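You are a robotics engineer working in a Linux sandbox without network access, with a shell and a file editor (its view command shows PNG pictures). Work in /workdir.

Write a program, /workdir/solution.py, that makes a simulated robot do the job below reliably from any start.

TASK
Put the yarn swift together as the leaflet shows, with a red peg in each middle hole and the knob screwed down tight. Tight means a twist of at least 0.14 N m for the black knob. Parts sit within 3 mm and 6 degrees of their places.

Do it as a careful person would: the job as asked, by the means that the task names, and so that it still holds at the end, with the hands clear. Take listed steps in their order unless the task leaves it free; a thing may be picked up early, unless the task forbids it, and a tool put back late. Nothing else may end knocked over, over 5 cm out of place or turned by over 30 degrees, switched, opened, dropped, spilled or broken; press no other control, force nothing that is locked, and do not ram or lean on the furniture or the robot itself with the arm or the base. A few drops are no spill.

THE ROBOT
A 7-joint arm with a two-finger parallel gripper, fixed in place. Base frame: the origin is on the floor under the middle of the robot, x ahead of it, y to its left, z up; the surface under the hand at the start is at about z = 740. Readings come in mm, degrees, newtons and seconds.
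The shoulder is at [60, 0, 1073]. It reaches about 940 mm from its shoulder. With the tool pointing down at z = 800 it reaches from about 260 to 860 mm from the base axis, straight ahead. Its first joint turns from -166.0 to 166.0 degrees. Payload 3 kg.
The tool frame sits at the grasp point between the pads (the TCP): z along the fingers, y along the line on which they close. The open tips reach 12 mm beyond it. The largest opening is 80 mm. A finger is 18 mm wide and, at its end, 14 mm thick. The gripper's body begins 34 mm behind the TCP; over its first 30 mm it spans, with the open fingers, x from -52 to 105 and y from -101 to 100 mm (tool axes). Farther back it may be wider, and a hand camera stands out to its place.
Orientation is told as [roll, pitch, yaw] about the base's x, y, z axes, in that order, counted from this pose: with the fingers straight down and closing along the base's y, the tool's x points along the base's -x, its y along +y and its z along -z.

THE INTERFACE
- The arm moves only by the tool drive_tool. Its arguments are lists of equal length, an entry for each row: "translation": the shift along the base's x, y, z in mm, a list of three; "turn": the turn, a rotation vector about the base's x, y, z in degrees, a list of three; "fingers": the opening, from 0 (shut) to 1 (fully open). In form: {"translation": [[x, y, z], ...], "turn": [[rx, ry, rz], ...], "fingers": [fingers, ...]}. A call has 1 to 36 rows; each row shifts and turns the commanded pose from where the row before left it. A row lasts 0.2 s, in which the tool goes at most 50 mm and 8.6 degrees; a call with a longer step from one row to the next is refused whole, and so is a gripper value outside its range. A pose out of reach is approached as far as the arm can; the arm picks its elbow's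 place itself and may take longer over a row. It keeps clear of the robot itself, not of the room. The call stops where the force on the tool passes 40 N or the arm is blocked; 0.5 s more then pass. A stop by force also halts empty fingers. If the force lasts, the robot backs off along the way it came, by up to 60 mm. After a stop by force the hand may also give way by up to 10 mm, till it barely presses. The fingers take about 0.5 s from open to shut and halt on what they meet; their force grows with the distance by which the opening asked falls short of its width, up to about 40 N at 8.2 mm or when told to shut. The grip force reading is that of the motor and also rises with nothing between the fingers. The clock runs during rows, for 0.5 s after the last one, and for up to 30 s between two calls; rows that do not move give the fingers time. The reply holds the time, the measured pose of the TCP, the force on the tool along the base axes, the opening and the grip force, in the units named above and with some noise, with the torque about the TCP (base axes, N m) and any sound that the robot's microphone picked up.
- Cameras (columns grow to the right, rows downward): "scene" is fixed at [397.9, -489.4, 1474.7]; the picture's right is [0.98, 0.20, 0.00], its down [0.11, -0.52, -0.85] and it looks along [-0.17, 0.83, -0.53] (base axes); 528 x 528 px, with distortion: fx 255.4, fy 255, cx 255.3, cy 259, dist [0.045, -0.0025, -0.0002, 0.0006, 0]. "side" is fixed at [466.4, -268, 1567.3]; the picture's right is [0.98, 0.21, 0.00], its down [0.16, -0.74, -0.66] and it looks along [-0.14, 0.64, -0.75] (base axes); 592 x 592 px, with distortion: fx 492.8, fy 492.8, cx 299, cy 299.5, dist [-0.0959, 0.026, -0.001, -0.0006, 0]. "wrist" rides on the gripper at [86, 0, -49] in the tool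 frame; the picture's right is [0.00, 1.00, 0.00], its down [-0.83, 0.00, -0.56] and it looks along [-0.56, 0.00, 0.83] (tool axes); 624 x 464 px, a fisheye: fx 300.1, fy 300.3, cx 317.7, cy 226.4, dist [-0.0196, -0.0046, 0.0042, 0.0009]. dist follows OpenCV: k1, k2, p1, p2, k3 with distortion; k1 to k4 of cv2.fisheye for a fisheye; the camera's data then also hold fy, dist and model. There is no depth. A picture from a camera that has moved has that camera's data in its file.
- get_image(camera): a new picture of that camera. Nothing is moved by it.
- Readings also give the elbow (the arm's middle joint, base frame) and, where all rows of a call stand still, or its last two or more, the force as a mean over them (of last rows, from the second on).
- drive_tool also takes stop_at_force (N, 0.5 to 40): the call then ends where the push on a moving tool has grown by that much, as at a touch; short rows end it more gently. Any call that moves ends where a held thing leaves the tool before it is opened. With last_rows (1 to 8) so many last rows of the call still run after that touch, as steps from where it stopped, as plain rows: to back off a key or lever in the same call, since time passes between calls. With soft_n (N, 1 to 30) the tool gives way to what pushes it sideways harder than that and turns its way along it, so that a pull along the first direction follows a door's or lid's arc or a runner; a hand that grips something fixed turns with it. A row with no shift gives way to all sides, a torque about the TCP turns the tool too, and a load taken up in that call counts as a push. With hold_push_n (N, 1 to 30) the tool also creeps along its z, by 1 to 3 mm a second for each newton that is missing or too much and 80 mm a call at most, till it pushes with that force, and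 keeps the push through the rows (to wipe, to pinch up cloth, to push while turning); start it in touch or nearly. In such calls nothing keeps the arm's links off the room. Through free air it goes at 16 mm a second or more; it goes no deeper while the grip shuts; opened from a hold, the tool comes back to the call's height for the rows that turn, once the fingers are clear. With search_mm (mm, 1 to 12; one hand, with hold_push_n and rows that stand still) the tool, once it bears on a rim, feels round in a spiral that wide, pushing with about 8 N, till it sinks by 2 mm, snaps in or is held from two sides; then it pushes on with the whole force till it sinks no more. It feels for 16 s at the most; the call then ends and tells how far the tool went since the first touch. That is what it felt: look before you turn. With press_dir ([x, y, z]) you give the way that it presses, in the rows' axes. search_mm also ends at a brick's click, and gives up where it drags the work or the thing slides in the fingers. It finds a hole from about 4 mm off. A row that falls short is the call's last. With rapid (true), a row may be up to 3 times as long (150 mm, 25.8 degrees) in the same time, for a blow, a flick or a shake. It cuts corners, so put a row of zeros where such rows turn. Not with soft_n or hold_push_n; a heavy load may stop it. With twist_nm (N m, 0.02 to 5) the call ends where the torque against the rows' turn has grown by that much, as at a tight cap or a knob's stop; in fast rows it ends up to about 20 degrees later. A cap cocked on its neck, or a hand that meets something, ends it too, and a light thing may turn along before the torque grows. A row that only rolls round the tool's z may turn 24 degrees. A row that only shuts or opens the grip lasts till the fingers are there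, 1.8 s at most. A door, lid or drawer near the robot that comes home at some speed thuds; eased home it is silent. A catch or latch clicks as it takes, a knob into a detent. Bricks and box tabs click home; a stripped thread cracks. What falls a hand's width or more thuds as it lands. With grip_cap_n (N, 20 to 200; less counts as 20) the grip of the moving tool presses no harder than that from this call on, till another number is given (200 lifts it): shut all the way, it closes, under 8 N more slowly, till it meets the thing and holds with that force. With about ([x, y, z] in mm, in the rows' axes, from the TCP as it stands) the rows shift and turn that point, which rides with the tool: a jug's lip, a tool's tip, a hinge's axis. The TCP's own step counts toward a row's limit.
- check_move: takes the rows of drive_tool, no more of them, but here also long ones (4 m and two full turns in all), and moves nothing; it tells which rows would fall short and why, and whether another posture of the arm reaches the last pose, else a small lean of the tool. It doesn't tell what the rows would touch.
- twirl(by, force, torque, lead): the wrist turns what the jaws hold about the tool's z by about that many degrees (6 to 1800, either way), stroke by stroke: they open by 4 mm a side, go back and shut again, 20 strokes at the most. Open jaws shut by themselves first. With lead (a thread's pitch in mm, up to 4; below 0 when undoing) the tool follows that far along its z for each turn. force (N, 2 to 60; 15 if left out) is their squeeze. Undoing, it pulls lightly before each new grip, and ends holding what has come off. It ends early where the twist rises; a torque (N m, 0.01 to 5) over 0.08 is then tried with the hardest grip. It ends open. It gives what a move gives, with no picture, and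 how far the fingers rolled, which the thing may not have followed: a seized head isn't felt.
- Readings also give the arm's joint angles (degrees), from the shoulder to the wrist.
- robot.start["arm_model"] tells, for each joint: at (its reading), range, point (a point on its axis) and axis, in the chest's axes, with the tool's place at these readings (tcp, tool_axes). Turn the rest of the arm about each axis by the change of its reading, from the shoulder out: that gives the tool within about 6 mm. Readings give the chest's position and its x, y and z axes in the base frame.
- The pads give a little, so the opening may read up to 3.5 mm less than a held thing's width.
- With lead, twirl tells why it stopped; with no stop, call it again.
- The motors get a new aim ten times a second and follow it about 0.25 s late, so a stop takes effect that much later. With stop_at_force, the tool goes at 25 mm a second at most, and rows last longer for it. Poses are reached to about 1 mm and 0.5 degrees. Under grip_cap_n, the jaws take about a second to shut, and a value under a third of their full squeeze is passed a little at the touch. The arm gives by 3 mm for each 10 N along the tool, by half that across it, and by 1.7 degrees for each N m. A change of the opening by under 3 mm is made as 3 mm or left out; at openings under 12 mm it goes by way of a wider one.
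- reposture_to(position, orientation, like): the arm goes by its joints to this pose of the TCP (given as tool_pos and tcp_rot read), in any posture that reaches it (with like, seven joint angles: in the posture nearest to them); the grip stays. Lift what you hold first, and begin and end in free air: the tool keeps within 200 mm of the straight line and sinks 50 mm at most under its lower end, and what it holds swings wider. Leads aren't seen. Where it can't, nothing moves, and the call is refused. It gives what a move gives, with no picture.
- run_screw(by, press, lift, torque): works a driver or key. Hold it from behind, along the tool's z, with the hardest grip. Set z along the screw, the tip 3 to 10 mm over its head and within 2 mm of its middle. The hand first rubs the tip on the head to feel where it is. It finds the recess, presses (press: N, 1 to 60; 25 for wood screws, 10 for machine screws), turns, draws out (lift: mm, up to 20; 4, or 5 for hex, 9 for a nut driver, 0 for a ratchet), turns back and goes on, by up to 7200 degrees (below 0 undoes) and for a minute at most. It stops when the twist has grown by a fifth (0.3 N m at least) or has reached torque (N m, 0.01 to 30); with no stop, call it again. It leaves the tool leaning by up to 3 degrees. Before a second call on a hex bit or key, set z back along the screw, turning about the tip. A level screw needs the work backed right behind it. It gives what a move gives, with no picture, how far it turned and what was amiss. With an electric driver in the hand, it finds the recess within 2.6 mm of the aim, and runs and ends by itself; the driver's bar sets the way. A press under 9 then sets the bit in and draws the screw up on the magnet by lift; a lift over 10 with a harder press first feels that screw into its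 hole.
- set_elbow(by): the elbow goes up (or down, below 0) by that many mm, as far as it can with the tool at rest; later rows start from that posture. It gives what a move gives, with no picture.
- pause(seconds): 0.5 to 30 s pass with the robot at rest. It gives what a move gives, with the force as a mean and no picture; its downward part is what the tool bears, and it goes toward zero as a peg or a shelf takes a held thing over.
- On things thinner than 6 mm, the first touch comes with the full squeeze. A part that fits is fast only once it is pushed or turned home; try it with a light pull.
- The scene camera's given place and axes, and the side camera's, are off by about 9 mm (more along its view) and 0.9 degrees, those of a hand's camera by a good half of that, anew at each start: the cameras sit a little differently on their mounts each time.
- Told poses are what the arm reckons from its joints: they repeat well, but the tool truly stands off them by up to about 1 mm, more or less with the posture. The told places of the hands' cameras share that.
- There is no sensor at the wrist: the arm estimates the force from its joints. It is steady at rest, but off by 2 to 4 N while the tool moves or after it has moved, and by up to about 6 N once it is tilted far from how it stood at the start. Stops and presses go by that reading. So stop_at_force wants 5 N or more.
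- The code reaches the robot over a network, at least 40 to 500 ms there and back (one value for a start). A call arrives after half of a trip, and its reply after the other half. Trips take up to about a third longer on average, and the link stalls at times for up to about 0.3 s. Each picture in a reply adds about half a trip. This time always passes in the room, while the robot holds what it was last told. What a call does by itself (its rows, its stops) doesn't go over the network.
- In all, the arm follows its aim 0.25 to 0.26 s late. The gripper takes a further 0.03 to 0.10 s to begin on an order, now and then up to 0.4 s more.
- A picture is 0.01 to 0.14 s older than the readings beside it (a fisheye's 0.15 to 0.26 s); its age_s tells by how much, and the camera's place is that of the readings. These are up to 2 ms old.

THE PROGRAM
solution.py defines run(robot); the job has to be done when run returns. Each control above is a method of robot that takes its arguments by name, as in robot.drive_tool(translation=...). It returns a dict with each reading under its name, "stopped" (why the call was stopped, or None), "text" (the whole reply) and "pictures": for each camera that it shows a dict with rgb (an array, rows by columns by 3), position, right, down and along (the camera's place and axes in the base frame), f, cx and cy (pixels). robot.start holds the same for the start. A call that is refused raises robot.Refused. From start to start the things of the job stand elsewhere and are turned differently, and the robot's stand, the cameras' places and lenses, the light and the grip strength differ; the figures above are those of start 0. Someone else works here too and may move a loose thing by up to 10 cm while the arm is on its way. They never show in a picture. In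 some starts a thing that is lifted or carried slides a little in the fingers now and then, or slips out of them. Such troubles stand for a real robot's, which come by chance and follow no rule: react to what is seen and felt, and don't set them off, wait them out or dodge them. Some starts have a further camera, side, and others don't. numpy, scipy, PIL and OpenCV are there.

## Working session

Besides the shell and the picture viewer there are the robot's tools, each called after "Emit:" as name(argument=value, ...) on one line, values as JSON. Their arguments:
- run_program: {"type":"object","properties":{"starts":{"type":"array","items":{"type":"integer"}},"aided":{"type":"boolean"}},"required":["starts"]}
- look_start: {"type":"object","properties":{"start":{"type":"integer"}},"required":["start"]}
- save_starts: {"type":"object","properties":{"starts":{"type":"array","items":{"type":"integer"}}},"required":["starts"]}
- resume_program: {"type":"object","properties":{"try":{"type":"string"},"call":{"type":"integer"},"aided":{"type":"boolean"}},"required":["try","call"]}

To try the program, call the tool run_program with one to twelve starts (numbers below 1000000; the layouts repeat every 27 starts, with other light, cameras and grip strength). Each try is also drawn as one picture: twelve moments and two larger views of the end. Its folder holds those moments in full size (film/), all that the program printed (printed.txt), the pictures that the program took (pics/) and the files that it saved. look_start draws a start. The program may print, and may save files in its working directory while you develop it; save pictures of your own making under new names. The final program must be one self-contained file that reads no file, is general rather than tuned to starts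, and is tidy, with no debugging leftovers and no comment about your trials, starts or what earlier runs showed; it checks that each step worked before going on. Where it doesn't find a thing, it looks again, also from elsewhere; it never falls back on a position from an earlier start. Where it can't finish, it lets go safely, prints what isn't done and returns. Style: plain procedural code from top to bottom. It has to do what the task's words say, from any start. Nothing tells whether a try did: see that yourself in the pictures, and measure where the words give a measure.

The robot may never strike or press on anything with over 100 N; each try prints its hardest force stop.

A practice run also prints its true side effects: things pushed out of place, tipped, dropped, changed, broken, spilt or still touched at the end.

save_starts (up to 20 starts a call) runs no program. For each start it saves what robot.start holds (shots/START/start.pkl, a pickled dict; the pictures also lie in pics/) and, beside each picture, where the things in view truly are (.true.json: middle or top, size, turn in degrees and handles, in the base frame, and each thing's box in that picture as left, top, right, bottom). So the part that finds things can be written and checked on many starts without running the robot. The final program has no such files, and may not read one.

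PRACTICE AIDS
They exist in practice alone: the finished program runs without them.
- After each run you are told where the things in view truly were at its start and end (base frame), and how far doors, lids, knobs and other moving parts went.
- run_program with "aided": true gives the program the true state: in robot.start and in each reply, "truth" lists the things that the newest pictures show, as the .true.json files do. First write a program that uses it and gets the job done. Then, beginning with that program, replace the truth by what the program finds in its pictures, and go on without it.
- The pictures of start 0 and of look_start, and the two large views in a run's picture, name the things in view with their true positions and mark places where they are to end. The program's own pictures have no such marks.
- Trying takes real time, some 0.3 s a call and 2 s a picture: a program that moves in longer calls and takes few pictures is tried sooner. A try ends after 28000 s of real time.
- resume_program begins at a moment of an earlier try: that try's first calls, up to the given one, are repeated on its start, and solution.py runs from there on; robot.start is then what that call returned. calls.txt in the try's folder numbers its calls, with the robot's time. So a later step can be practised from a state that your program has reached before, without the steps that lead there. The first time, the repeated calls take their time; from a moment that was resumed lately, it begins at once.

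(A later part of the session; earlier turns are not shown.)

View /workdir/view/side0.png

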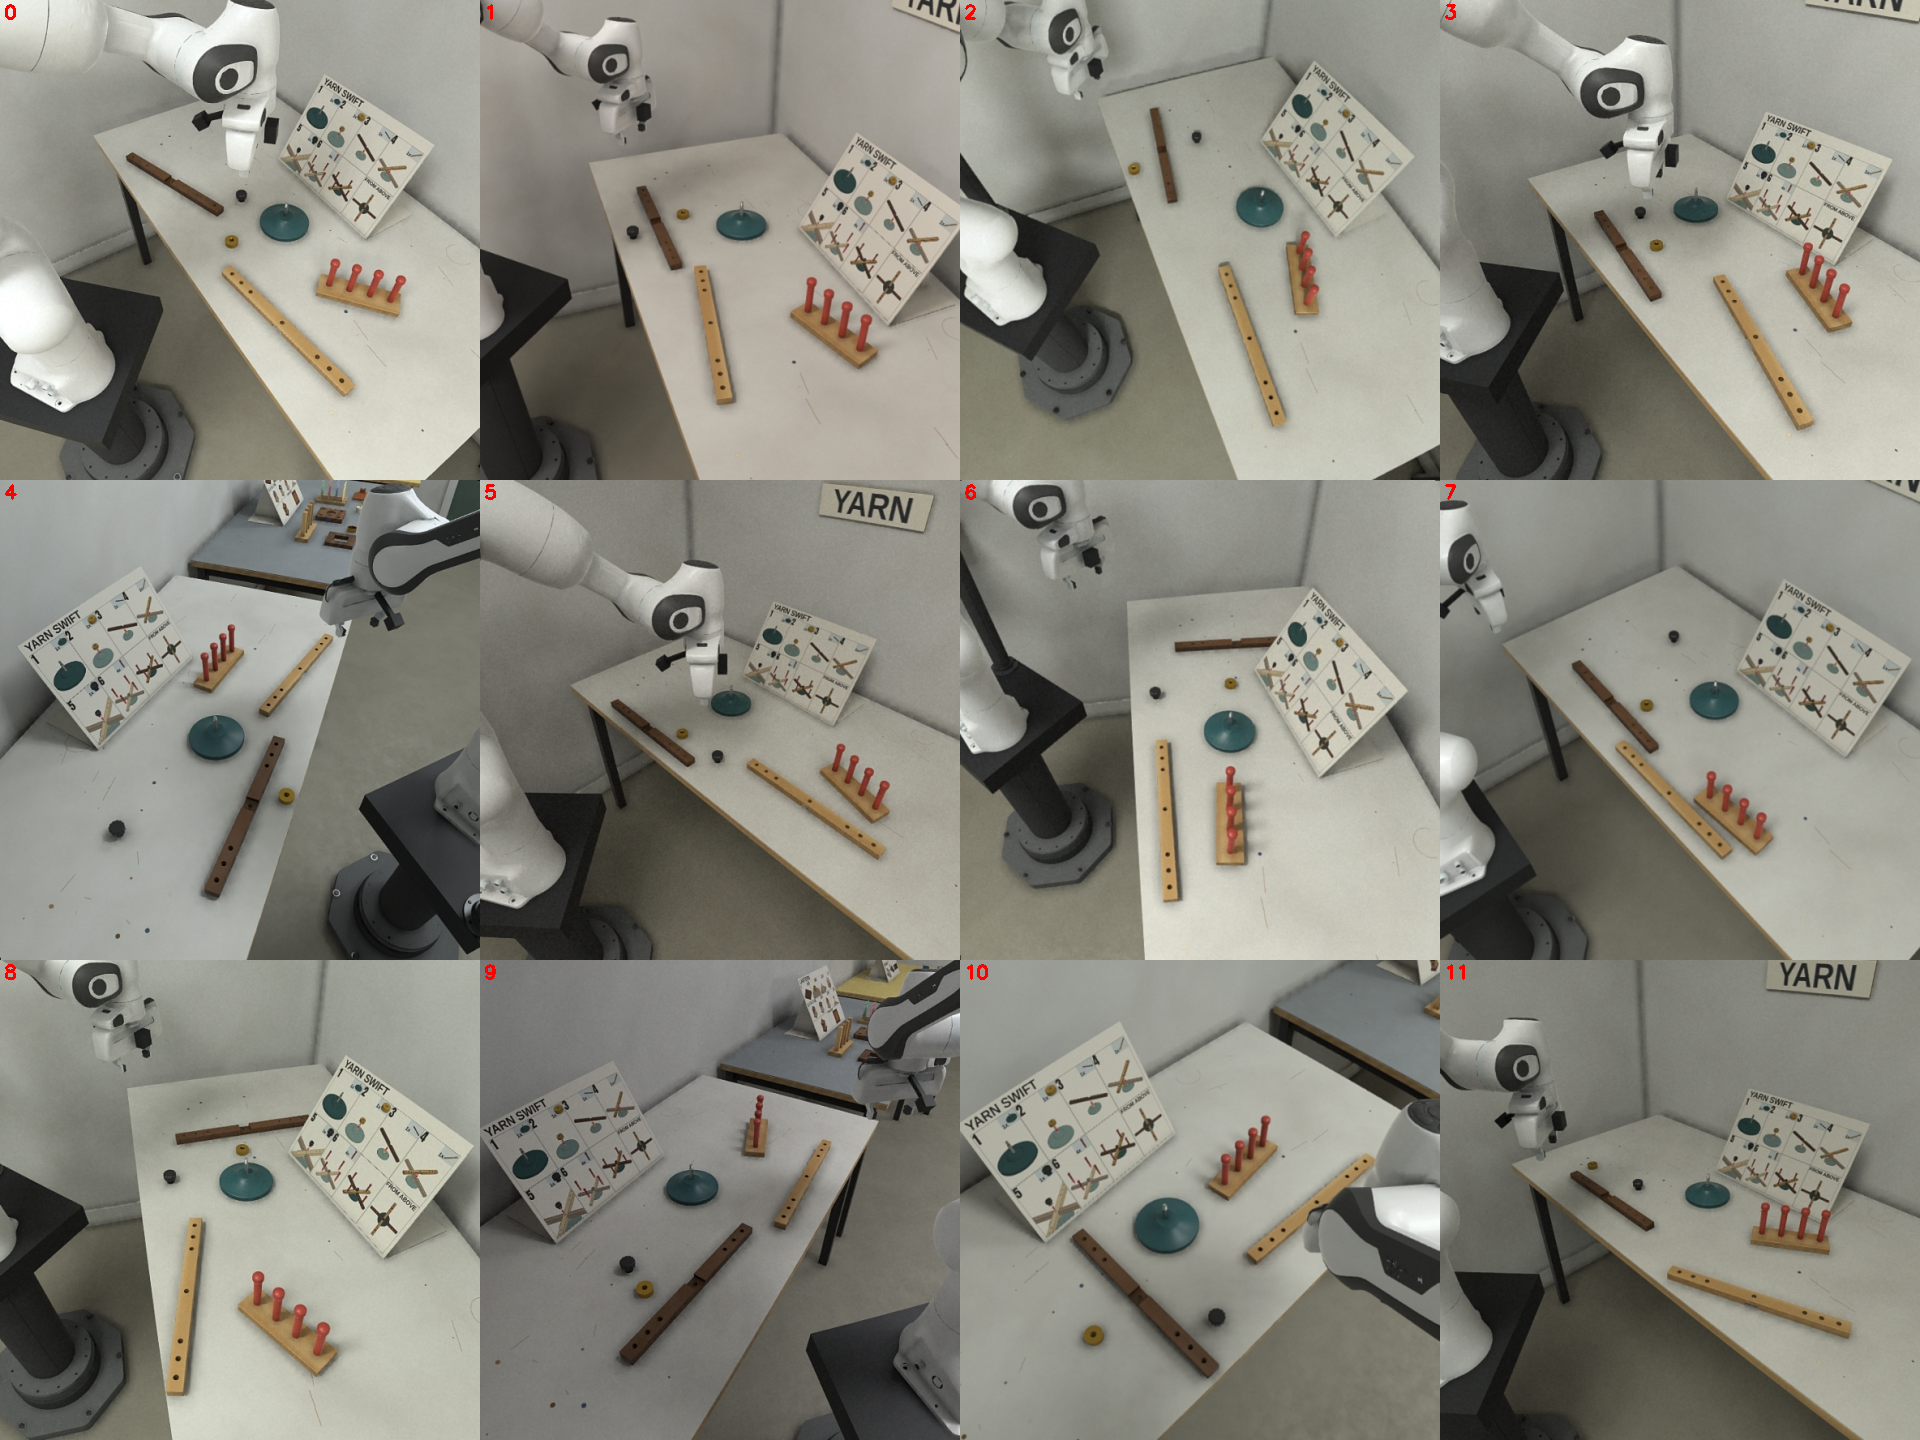

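View /workdir/view/wrist0.png

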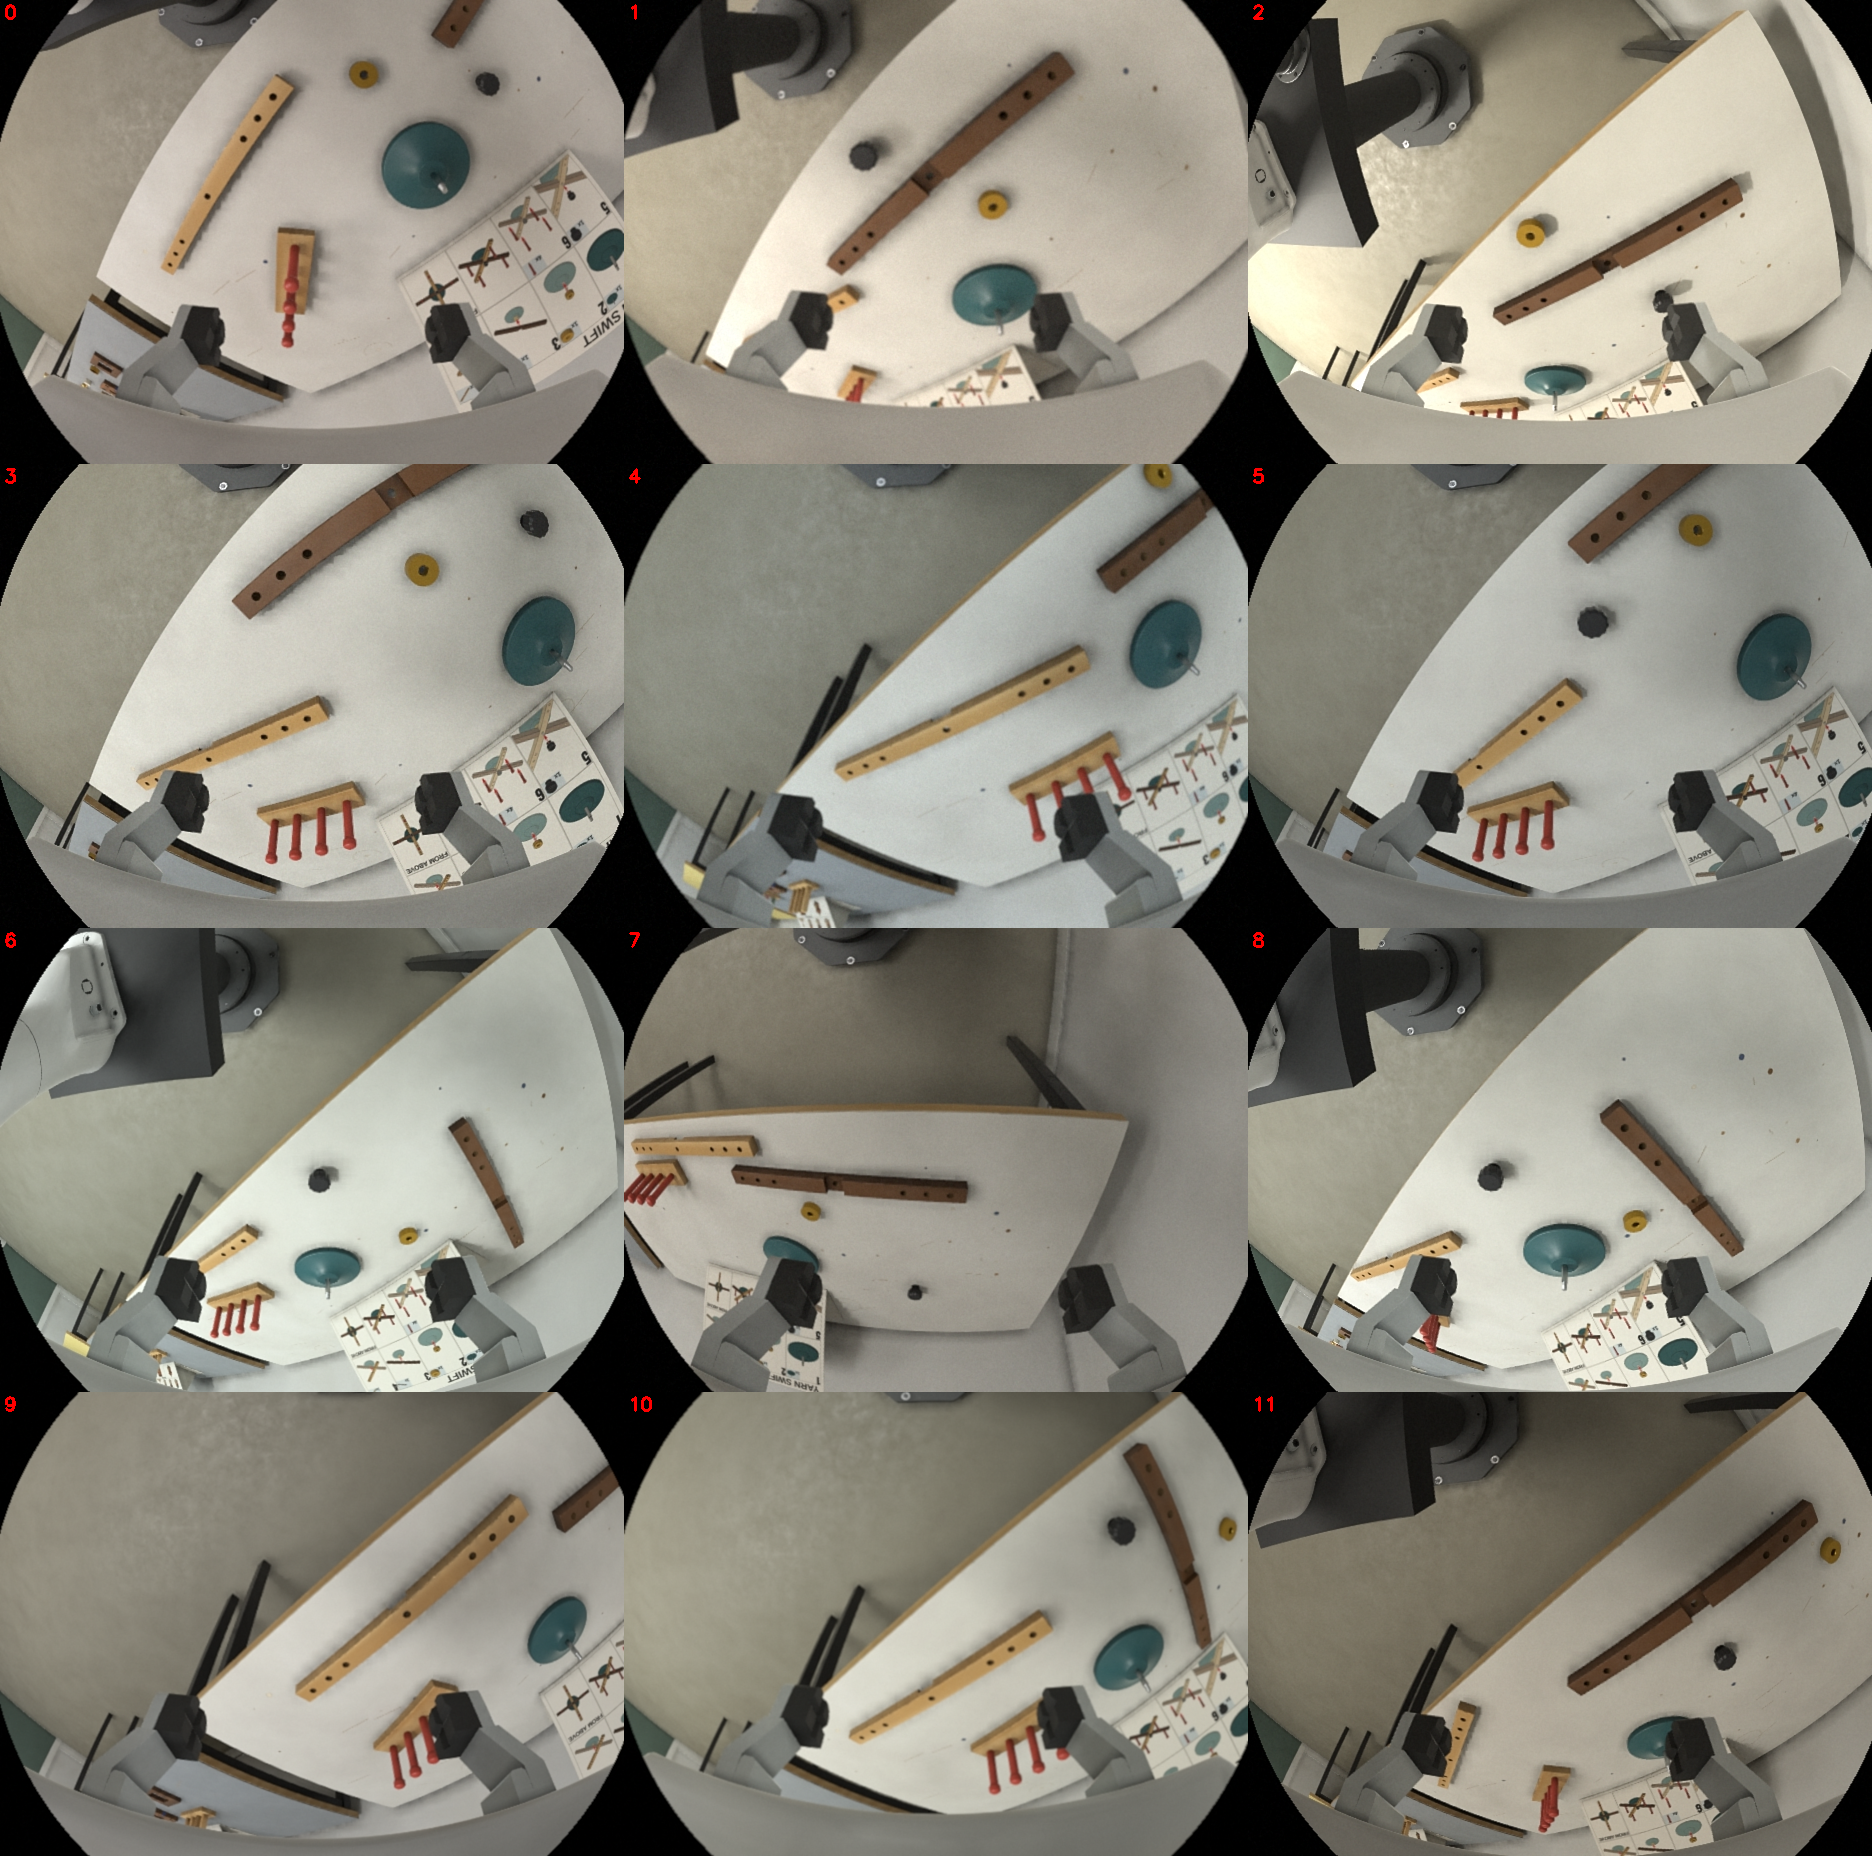

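```bash
cd /workdir; python3 - <<'E'
import cv2
im=cv2.imread('shots/10/pics/000_side.png'); print(im.shape)
cv2.imwrite('view/a.png',cv2.resize(im[60:360,0:280],None,fx=4,fy=4,interpolation=cv2.INTER_CUBIC))
import pickle,numpy as np
for s in range(27):
    d=pickle.load(open(f'shots/{s}/start.pkl','rb'))
    p=d['pictures']['wrist']
    print(s,p['rgb'].shape,p['f'],p['cx'],p['cy'],p['model'],np.round(p['position']-d['tool_pos'],1),np.round(p['along'],3),np.round(p['right'],3), d['pictures']['scene']['rgb'].shape, d['pictures']['scene']['f'],d['pictures']['scene']['position'], d['pictures']['side']['position'], d['joint angles'])
E
```

```text
(592, 592, 3)
0 (464, 624, 3) 300.1 317.7 226.4 fisheye [-85.9   0.5  48.7] [ 0.562 -0.    -0.827] [0.001 1.    0.   ] (528, 528, 3) 255.4 [ 397.9 -489.4 1474.7] [ 466.4 -268.  1567.3] [50.7, -14.3, 1.0, 132.7, 0.2, 61.5, 51.7]
1 (464, 624, 3) 300.1 317.7 226.4 fisheye [-86.7   0.2  48.6] [ 0.564 -0.    -0.826] [0.001 1.    0.   ] (528, 528, 3) 245.7 [ 402.8 -638.6 1315.9] [ 935.6 -552.4 1582.2] [75.8, 1.9, 0.9, 126.1, 0.0, 52.0, 76.7]
2 (464, 624, 3) 300.1 317.7 226.4 fisheye [-84.5   0.4  46.9] [ 0.561 -0.004 -0.828] [ 0.003  1.    -0.003] (528, 528, 3) 197.5 [ 220.7  646.  1469.3] [ 681.2 -198.3 1704.8] [96.2, 4.0, -0.1, 124.8, 0.1, 51.3, 96.2]
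3 (464, 624, 3) 300.1 317.7 226.4 fisheye [-85.8   0.6  49.1] [ 0.561  0.001 -0.828] [-0.     1.     0.001] (528, 528, 3) 230.2 [ 402.7 -489.2 1315.1] [ 621.1 -507.4 1429.6] [34.6, -14.9, 0.4, 144.6, 0.2, 50.3, 34.9]
4 (464, 624, 3) 300.1 317.7 226.4 fisheye [-85.9  -0.4  48.7] [ 0.563 -0.    -0.826] [-0.001  1.    -0.001] (528, 528, 3) 227.7 [  57.  646. 1311.] [-161.6  676.1 1513.6] [19.2, -28.4, 1.1, 155.2, 0.6, 53.2, 19.8]
5 (464, 624, 3) 300.1 317.7 226.4 fisheye [-86.    0.3  49. ] [ 0.561 -0.    -0.828] [-0.001  1.    -0.001] (528, 528, 3) 215.2 [ 399.3 -642.  1471.5] [ 478.9 -412.7 1481.2] [38.4, -5.0, 1.0, 133.9, 0.1, 51.1, 39.3]
6 (464, 624, 3) 300.1 317.7 226.4 fisheye [-85.8   0.3  48.8] [ 0.564 -0.001 -0.826] [-0.001  1.    -0.002] (528, 528, 3) 230.7 [ 224.3 -489.2 1475.9] [ 929.4 -215.6 1579.1] [77.4, -32.9, 1.8, 151.2, 1.0, 61.7, 78.4]
7 (464, 624, 3) 300.1 317.7 226.4 fisheye [-86.    0.5  49. ] [ 0.563 -0.    -0.826] [-0.001  1.    -0.001] (528, 528, 3) 216.5 [  58.1 -493.8 1313.3] [  91.3 -733.1 1801.2] [46.1, -17.1, 0.1, 139.7, 0.0, 57.3, 46.2]
8 (464, 624, 3) 300.1 317.7 226.4 fisheye [-86.2   0.4  48.9] [ 0.563 -0.002 -0.827] [ 0.002  1.    -0.001] (528, 528, 3) 259.5 [ 399.5 -639.9 1473.6] [ 895.8 -241.4 1498.8] [79.1, -3.1, 0.7, 132.3, 0.1, 50.7, 79.8]
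9 (464, 624, 3) 300.1 317.7 226.4 fisheye [-88.6  -0.3  47. ] [ 0.562  0.002 -0.827] [-0.001  1.     0.001] (528, 528, 3) 199.8 [ 223.7  642.8 1311.6] [-194.5  486.6 1443.4] [-3.7, -16.6, -6.0, 146.1, -2.2, 50.5, -8.1]
10 (464, 624, 3) 300.1 317.7 226.4 fisheye [-87.5  -0.4  48.2] [ 0.563  0.    -0.826] [0.001 1.    0.001] (528, 528, 3) 216.8 [ 224.2  642.  1312.4] [ 102.9  267.  1590.9] [5.9, -23.8, 0.4, 154.6, 0.2, 49.1, 6.1]
11 (464, 624, 3) 300.1 317.7 226.4 fisheye [-86.3  -0.1  49. ] [ 0.564  0.003 -0.826] [-0.003  1.     0.002] (528, 528, 3) 194.7 [  56.   647.4 1310.4] [ 519.  -447.8 1388.9] [71.8, -19.3, 1.1, 150.8, 0.5, 48.5, 72.4]
12 (464, 624, 3) 300.1 317.7 226.4 fisheye [-85.6  -0.3  48.8] [ 0.562 -0.001 -0.827] [-0.     1.    -0.001] (528, 528, 3) 189.5 [  57.9  647.1 1311.8] [ 587.  -271.8 1600.8] [39.5, -6.5, 0.1, 125.1, 0.0, 61.4, 39.7]
13 (464, 624, 3) 300.1 317.7 226.4 fisheye [-86.1   0.2  48.8] [ 0.562  0.002 -0.827] [-0.     1.     0.002] (528, 528, 3) 198.7 [ 225.  -644.3 1310.6] [ -23.6 -870.3 1467.7] [-6.4, -32.7, -0.7, 158.0, -0.5, 54.7, -6.7]
14 (464, 624, 3) 300.1 317.7 226.4 fisheye [-85.7   0.1  48.9] [ 0.562  0.001 -0.827] [0.    1.    0.001] (528, 528, 3) 230.8 [ 399.5  644.2 1309.5] [ 812.1 -381.4 1395.4] [42.5, -2.0, -0.1, 134.1, 0.0, 47.9, 42.3]
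15 (464, 624, 3) 300.1 317.7 226.4 fisheye [-86.5   0.3  48.9] [ 0.562  0.001 -0.827] [-0.001  1.     0.001] (528, 528, 3) 203.9 [  56.4  499.6 1310.4] [-132.2  526.3 1636.4] [35.2, -18.8, 0.1, 144.9, 0.1, 53.9, 35.3]
16 (464, 624, 3) 300.1 317.7 226.4 fisheye [-85.9   0.1  48.9] [ 0.563 -0.001 -0.827] [ 0.001  1.    -0.001] (528, 528, 3) 270.6 [ 402.3 -637.9 1318. ] [ 685.3 -378.4 1494.2] [-10.2, -18.0, -2.9, 137.0, -1.0, 61.0, -12.5]
17 (464, 624, 3) 300.1 317.7 226.4 fisheye [-86.2  -0.1  48.8] [ 0.563 -0.002 -0.827] [-0.001  1.    -0.004] (528, 528, 3) 207.2 [ 403.6 -489.9 1314. ] [ 586.6 -810.  1566.6] [17.9, -35.1, -0.6, 152.4, -0.4, 62.8, 17.6]
18 (464, 624, 3) 300.1 317.7 226.4 fisheye [-85.8   0.   48.9] [ 0.563 -0.    -0.827] [0.001 1.    0.   ] (528, 528, 3) 237.3 [ 399.7 -638.7 1475. ] [-147.   830.3 1494.9] [59.6, -14.5, 31.2, 133.3, 8.7, 59.4, 85.5]
19 (464, 624, 3) 300.1 317.7 226.4 fisheye [-85.5   0.2  49.1] [ 0.56   0.001 -0.828] [-0.003  1.    -0.001] (528, 528, 3) 206.0 [ 399.3 -490.1 1313.4] [ 816.3 -238.7 1610.5] [34.7, -25.9, 0.3, 147.4, 0.1, 58.5, 34.8]
20 (464, 624, 3) 300.1 317.7 226.4 fisheye [-86.1  -0.1  49.1] [ 0.563  0.    -0.826] [-0.002  1.    -0.001] (528, 528, 3) 270.1 [ 403.2 -638.1 1318.1] [  58.5  733.9 1668. ] [45.3, -3.0, 0.1, 134.5, 0.0, 48.5, 45.4]
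21 (464, 624, 3) 300.1 317.7 226.4 fisheye [-86.4   0.4  48.8] [ 0.563  0.    -0.827] [-0.001  1.    -0.   ] (528, 528, 3) 263.9 [ 224.8 -640.7 1474.1] [-112.3  710.5 1558.1] [64.5, -32.2, 0.3, 157.6, 0.2, 54.6, 64.6]
22 (464, 624, 3) 300.1 317.7 226.4 fisheye [-86.   -0.3  49. ] [ 0.563 -0.002 -0.826] [ 0.     1.    -0.002] (528, 528, 3) 184.6 [ 399.9  497.4 1468.9] [-263.3  581.1 1585.4] [8.5, -24.1, 0.4, 156.3, 0.1, 47.9, 8.8]
23 (464, 624, 3) 300.1 317.7 226.4 fisheye [-85.9  -0.2  48.9] [ 0.562 -0.001 -0.827] [ 0.001  1.    -0.001] (528, 528, 3) 204.1 [ 401.5 -488.6 1476. ] [ 526.8 -213.9 1577.4] [56.3, -4.3, 0.3, 122.4, 0.1, 62.0, 56.6]
24 (464, 624, 3) 300.1 317.7 226.4 fisheye [-85.8   0.2  49.4] [ 0.56  -0.    -0.828] [-0.004  1.    -0.003] (528, 528, 3) 216.0 [  54.5  495.2 1470.5] [ -41.4  768.9 1533.3] [-2.3, -40.9, -6.1, 155.0, -4.6, 65.8, -5.3]
25 (464, 624, 3) 300.1 317.7 226.4 fisheye [-85.6   0.2  49. ] [ 0.561  0.002 -0.828] [-0.003  1.    -0.   ] (528, 528, 3) 207.1 [ 404.2 -490.8 1313. ] [-115.1  571.9 1454.8] [22.9, -17.6, 0.3, 139.7, 0.1, 57.9, 23.1]
26 (464, 624, 3) 300.1 317.7 226.4 fisheye [-85.9   0.2  49.2] [ 0.562 -0.002 -0.827] [ 0.002  1.    -0.001] (528, 528, 3) 208.5 [ 222.7 -489.  1315.1] [ 454.  -351.6 1418.6] [34.3, -13.1, 0.9, 145.8, 0.2, 47.2, 35.0]
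```

View /workdir/view/a.png

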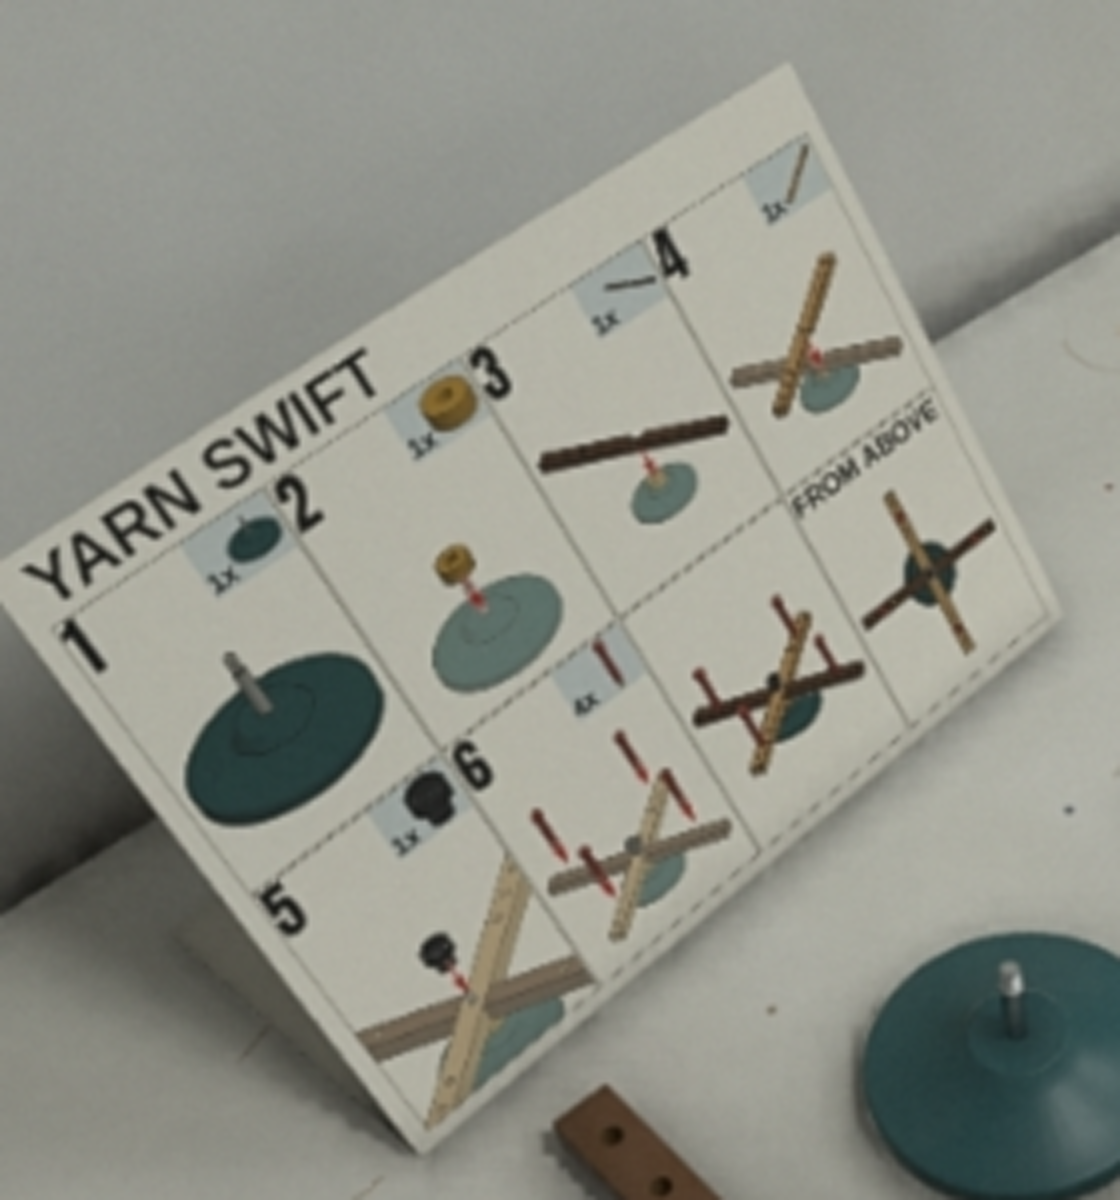

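View /workdir/view/side1.png

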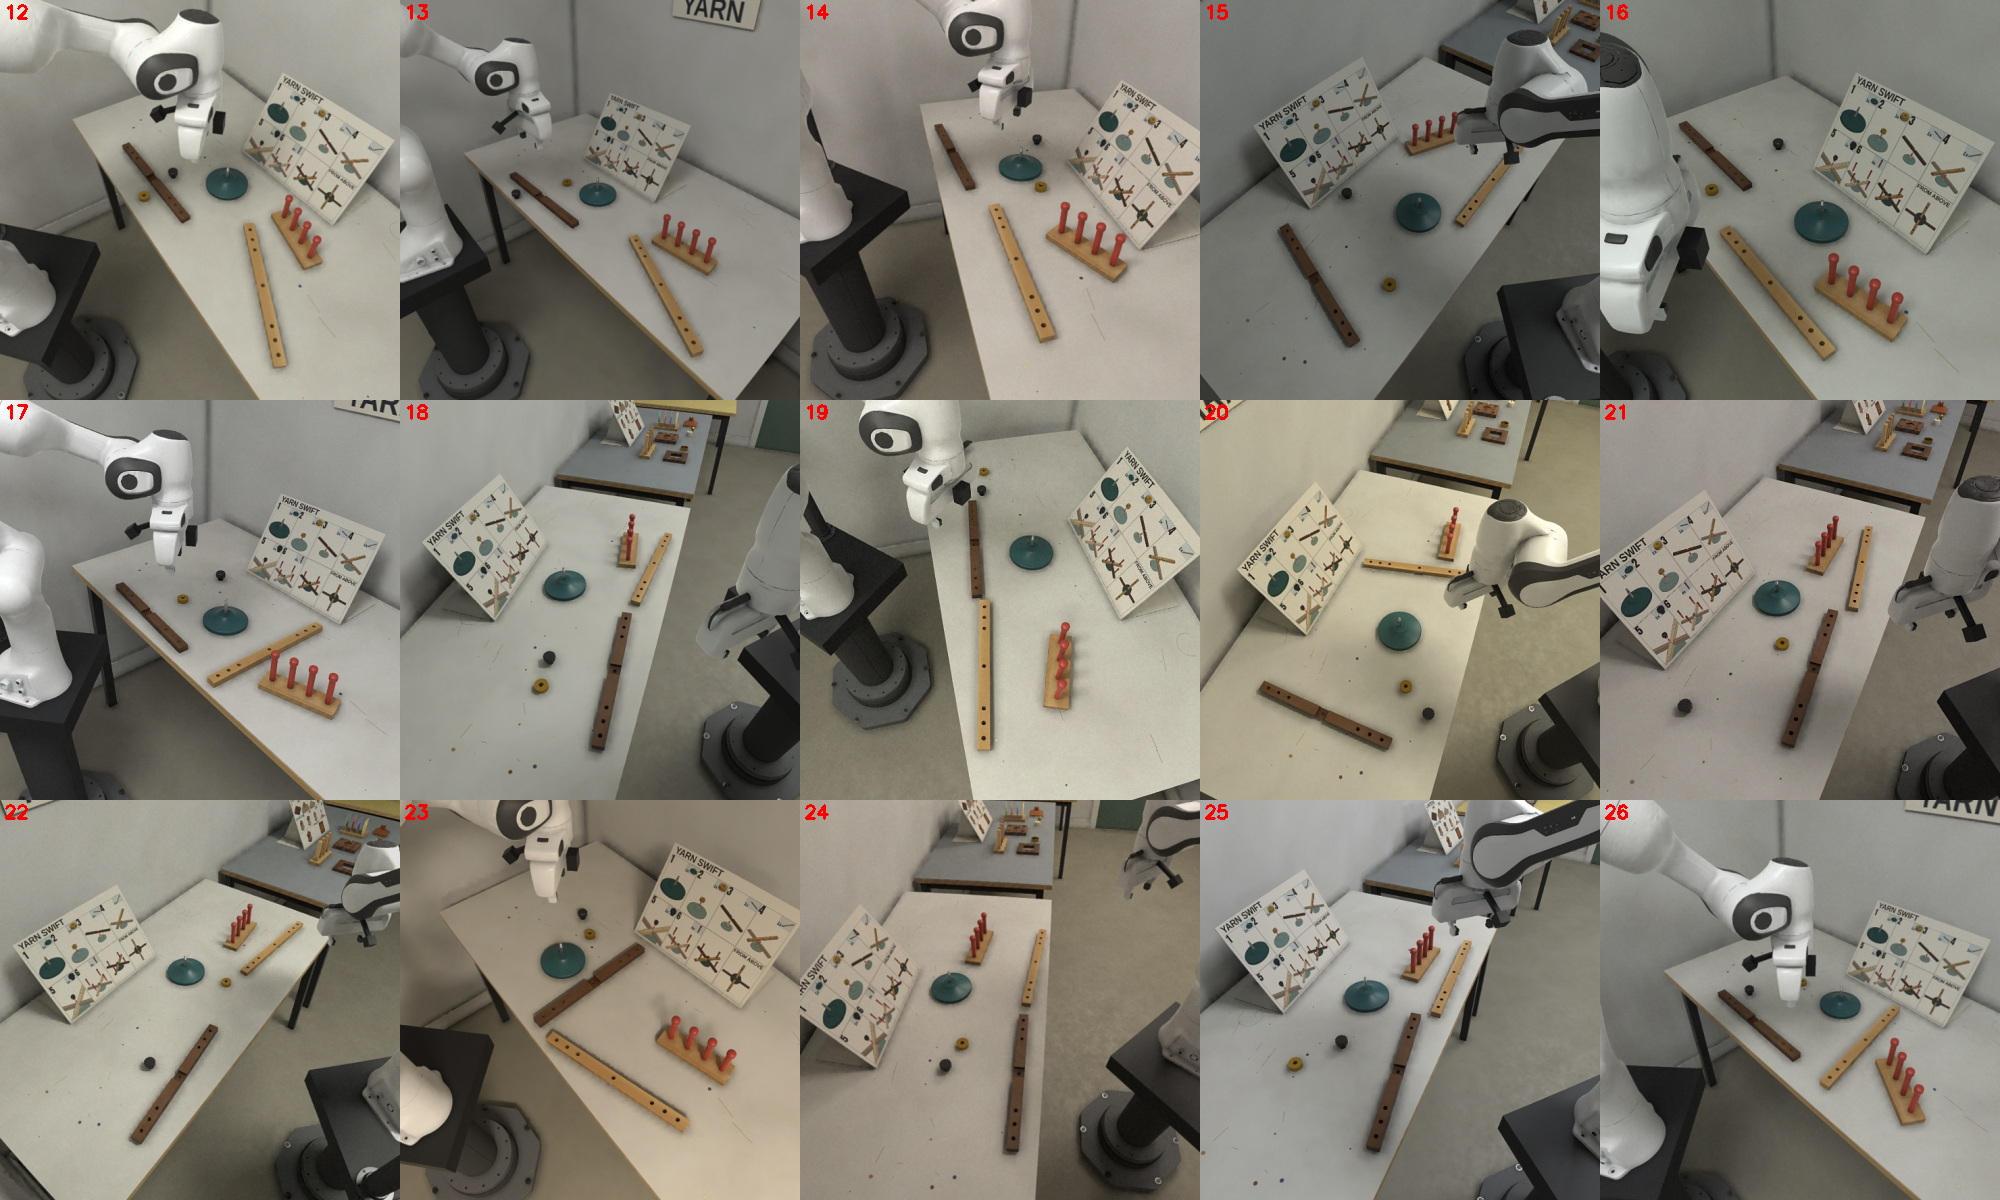

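```bash
cd /workdir; cat > dev/lib0.py <<'E'
import numpy as np, cv2, pickle, time
from scipy.spatial.transform import Rotation as Rot
R0=np.diag([-1.,1.,-1.])
def rz(a): return Rot.from_euler('z',a,degrees=True).as_matrix()
def ry(a): return Rot.from_euler('y',a,degrees=True).as_matrix()
def rx(a): return Rot.from_euler('x',a,degrees=True).as_matrix()
class S: pass
def pose(r): return np.array(r['tool_pos'],float), Rot.from_euler('xyz',r['tcp_rot'],degrees=True).as_matrix()@R0
def init(robot):
    S.robot=robot; S.r=robot.start; S.p,S.R=pose(robot.start); S.f=min(1,robot.start['finger_gap']/80); S.n=0; S.log=[]
def brief(r):
    return {k:v for k,v in r.items() if k not in('pictures','text','truth','chest position','chest axes','arm_model','elbow')}
def go(p=None,R=None,f=None,step=40,ang=8,hold=0,show=True,**kw):
    p=S.p if p is None else np.array(p,float); R=S.R if R is None else R
    if f is not None: S.f=f
    d=p-S.p; w=Rot.from_matrix(R@S.R.T).as_rotvec(degrees=True)
    n=max(1,int(np.ceil(np.linalg.norm(d)/step)),int(np.ceil(np.linalg.norm(w)/ang)))
    rows=[((d/n).tolist(),(w/n).tolist())]*n+[([0,0,0],[0,0,0])]*hold
    while rows:
        c,rows=rows[:36],rows[36:]
        r=S.robot.drive_tool(translation=[a for a,b in c],turn=[b for a,b in c],fingers=[S.f]*len(c),**kw)
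        S.r=r
        if r['stopped']: break
    S.p,S.R=p,R
    if r['stopped'] or 'hold_push_n' in kw: S.p,S.R=pose(r)
    if show: print('go',np.round(p,1),brief(r))
    return r
def snap(name,cam='wrist'):
    r=S.robot.get_image(camera=cam)
    pic=r['pictures'][cam]
    S.n+=1
    pickle.dump(dict(r),open(f'x{S.n:02d}_{name}.pkl','wb'))
    return r
def things(r,name): return [t for t in (r['truth']['things'] if isinstance(r['truth'],dict) and 'things' in r['truth'] else r['truth']) if t['name']==name]
def view(target,dist,yaw,pitch=0,lookax=(-0.5622,0,0.827)):
    R=rz(yaw)@ry(pitch)@R0
    cam=np.array(target,float)-R@np.array(lookax)*dist
    return cam-R@np.array([86,0,-49.]),R
E
cat dev/lib0.py > solution.py; cat >> solution.py <<'E'
def run(robot):
    init(robot)
    print(robot.start['truth'])
    r=go(S.p+[0,0,-20]); print(r['text']); print(list(r['pictures']))
    r=snap('a'); print(r['text']); print(list(r.keys()))
    T=lambda n:np.array(things(robot.start,n)[0]['centre'])
    go([400,480,1000],rz(45)@R0)
    # leaflet
    p,R=view([579,729,873],330,44,-10); go(p,R); snap('leaf')
    p,R=view(T('swift foot'),190,45,-10); go(p,R); snap('foot')
    go(S.p+[0,0,100])
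    p,R=view(T('swift foot')+[0,0,20],130,45,20); go(p,R); snap('foot2')
    go(S.p+[0,0,60])
    p,R=view(T('brass collar'),140,45); go(p,R); snap('collar')
    p,R=view(T('black knob'),150,45); go(p+[0,0,60],R); go(p,R); snap('knob')
    p,R=view(T('dark lower arm'),150,62); go(p+[0,0,60],R); go(p,R); snap('dark')
    p,R=view(T('dark lower arm'),260,62,25); go(p,R); snap('dark2')
    p,R=view(T('pale upper arm'),260,52,25); go(p,R); snap('pale2')
    p,R=view(T('pale upper arm'),150,52); go(p,R); snap('pale')
    p,R=view(T('peg block')+[0,0,50],200,83); go(p+[0,0,60],R); go(p,R); snap('pegs')
    go(S.p+[0,0,100])
    print(robot.check_move(translation=[[400,0,0]],turn=[[0,0,0]],fingers=[1]))
E
```

```text
(no output)
```

Emit:
run_program(starts=[0], aided=true)

```text
start 0: the program ran to its end; ended at 40 s after 30 calls; force stops 0; side effects: none; picture: runs/003_start0/film.png
truly, at the start (base frame, mm): swift foot middle [425.0, 527.0, 781.0], turned -67.0 degrees; brass collar middle [296.0, 423.0, 747.0], turned 20.0 degrees; dark lower arm middle [58.0, 621.0, 750.0], turned -28.0 degrees; pale upper arm middle [465.0, 198.0, 750.0], turned -38.0 degrees; red peg middle [563.0, 327.0, 799.0], turned -7.0 degrees; red peg middle [613.0, 321.0, 799.0], turned -7.0 degrees; red peg middle [662.0, 316.0, 799.0], turned -7.0 degrees; red peg middle [712.0, 310.0, 799.0], turned -7.0 degrees; black knob middle [286.0, 597.0, 755.0], turned -119.0 degrees; peg block middle [638.0, 319.0, 749.0], turned -7.0 degrees
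truly, at the end (base frame, mm): swift foot middle [425.0, 527.0, 781.0], turned -67.0 degrees; brass collar middle [296.0, 423.0, 747.0], turned 20.0 degrees; dark lower arm middle [58.0, 621.0, 750.0], turned -28.0 degrees; pale upper arm middle [465.0, 198.0, 750.0], turned -38.0 degrees; red peg middle [563.0, 327.0, 799.0], turned -7.0 degrees; red peg middle [613.0, 321.0, 799.0], turned -7.0 degrees; red peg middle [662.0, 316.0, 799.0], turned -7.0 degrees; red peg middle [712.0, 310.0, 799.0], turned -7.0 degrees; black knob middle [228.0, 599.0, 755.0], turned -118.0 degrees; peg block middle [638.0, 319.0, 749.0], turned -7.0 degrees
turn about the tool's z of": [200.0, -160.0]}
go [634.8 292.8 915.4] {'stopped': None, 'clock': 37.4, 'tool_pos': [635.1, 292.0, 915.6], 'tcp_rot': [-0.1, 0.2, 83.0], 'wrist_force': [-0.4, -1.3, 0.3], 'wrist_torque': [-0.12, 0.05, -0.11], 'finger_gap': 80.1, 'finger_force': 0.1, 'joint angles': [28.4, 26.9, -1.6, 105.1, 0.7, 48.2, -56.4], "joints allow a turn about the tool's z of": [200.0, -180.0]}
go [ 634.8  292.8 1015.4] {'stopped': None, 'clock': 39.3, 'tool_pos': [634.4, 291.8, 1014.8], 'tcp_rot': [0.0, 0.2, 83.0], 'wrist_force': [0.0, 0.6, -0.5], 'wrist_torque': [-0.19, 0.04, 0.21], 'finger_gap': 80.1, 'finger_force': 0.1, 'joint angles': [27.9, 19.5, -1.0, 100.7, 0.2, 60.0, -56.1], "joints allow a turn about the tool's z of": [180.0, -160.0]}
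{'stopped': None, 'text': 'would fall short: row 1 (row 1: the arm is stretched; short by 239.0 mm and 0.0 degrees; no clear posture reaches the last pose from here)', 'would fall short': 'row 1 (row 1: the arm is stretched; short by 239.0 mm and 0.0 degrees; no clear posture reaches the last pose from here)', 'truth': [{'name': 'swift foot', 'centre': [425.0, 527.0, 781.0], 'size': [140.0, 140.0, 81.0], 'yaw': -67.0, 'tilt': 0, 'foot_top_z': [740.0, 821.0]}, {'name': 'brass collar', 'centre': [296.0, 423.0, 747.0], 'size': [36.0, 36.0, 14.0], 'yaw': 20.0, 'tilt': 0, 'foot_top_z': [740.0, 754.0]}, {'name': 'dark lower arm', 'centre': [58.0, 621.0, 750.0], 'size': [410.0, 30.0, 20.0], 'yaw': -28.0, 'tilt': 0, 'foot_top_z': [740.0, 760.0]}, {'name': 'pale upper arm', 'centre': [465.0, 198.0, 750.0], 'size': [410.0, 30.0, 20.0], 'yaw': -38.0, 'tilt': 0, 'foot_top_z': [740.0, 760.0]}, {'name': 'red peg', 'centre': [563.0, 327.0, 799.0], 'size': [22.0, 22.0, 108.0], 'yaw': -7.0, 'tilt': 0, 'foot_top_z': [745.0, 853.0]}, {'name': 'red peg', 'centre': [613.0, 321.0, 799.0], 'size': [22.0, 22.0, 108.0], 'yaw': -7.0, 'tilt': 0, 'foot_top_z': [745.0, 853.0]}, {'name': 'red peg', 'centre': [662.0, 316.0, 799.0], 'size': [22.0, 22.0, 108.0], 'yaw': -7.0, 'tilt': 0, 'foot_top_z': [745.0, 853.0]}, {'name': 'red peg', 'centre': [712.0, 310.0, 799.0], 'size': [22.0, 22.0, 108.0], 'yaw': -7.0, 'tilt': 0, 'foot_top_z': [745.0, 853.0]}, {'name': 'black knob', 'centre': [228.0, 599.0, 755.0], 'size': [33.0, 33.0, 30.0], 'yaw': -118.0, 'tilt': 0, 'foot_top_z': [740.0, 770.0]}, {'name': 'peg block', 'centre': [638.0, 319.0, 749.0], 'size': [200.0, 60.0, 18.0], 'yaw': -7.0, 'tilt': 0, 'foot_top_z': [740.0, 758.0]}], 'pictures': {}}
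```

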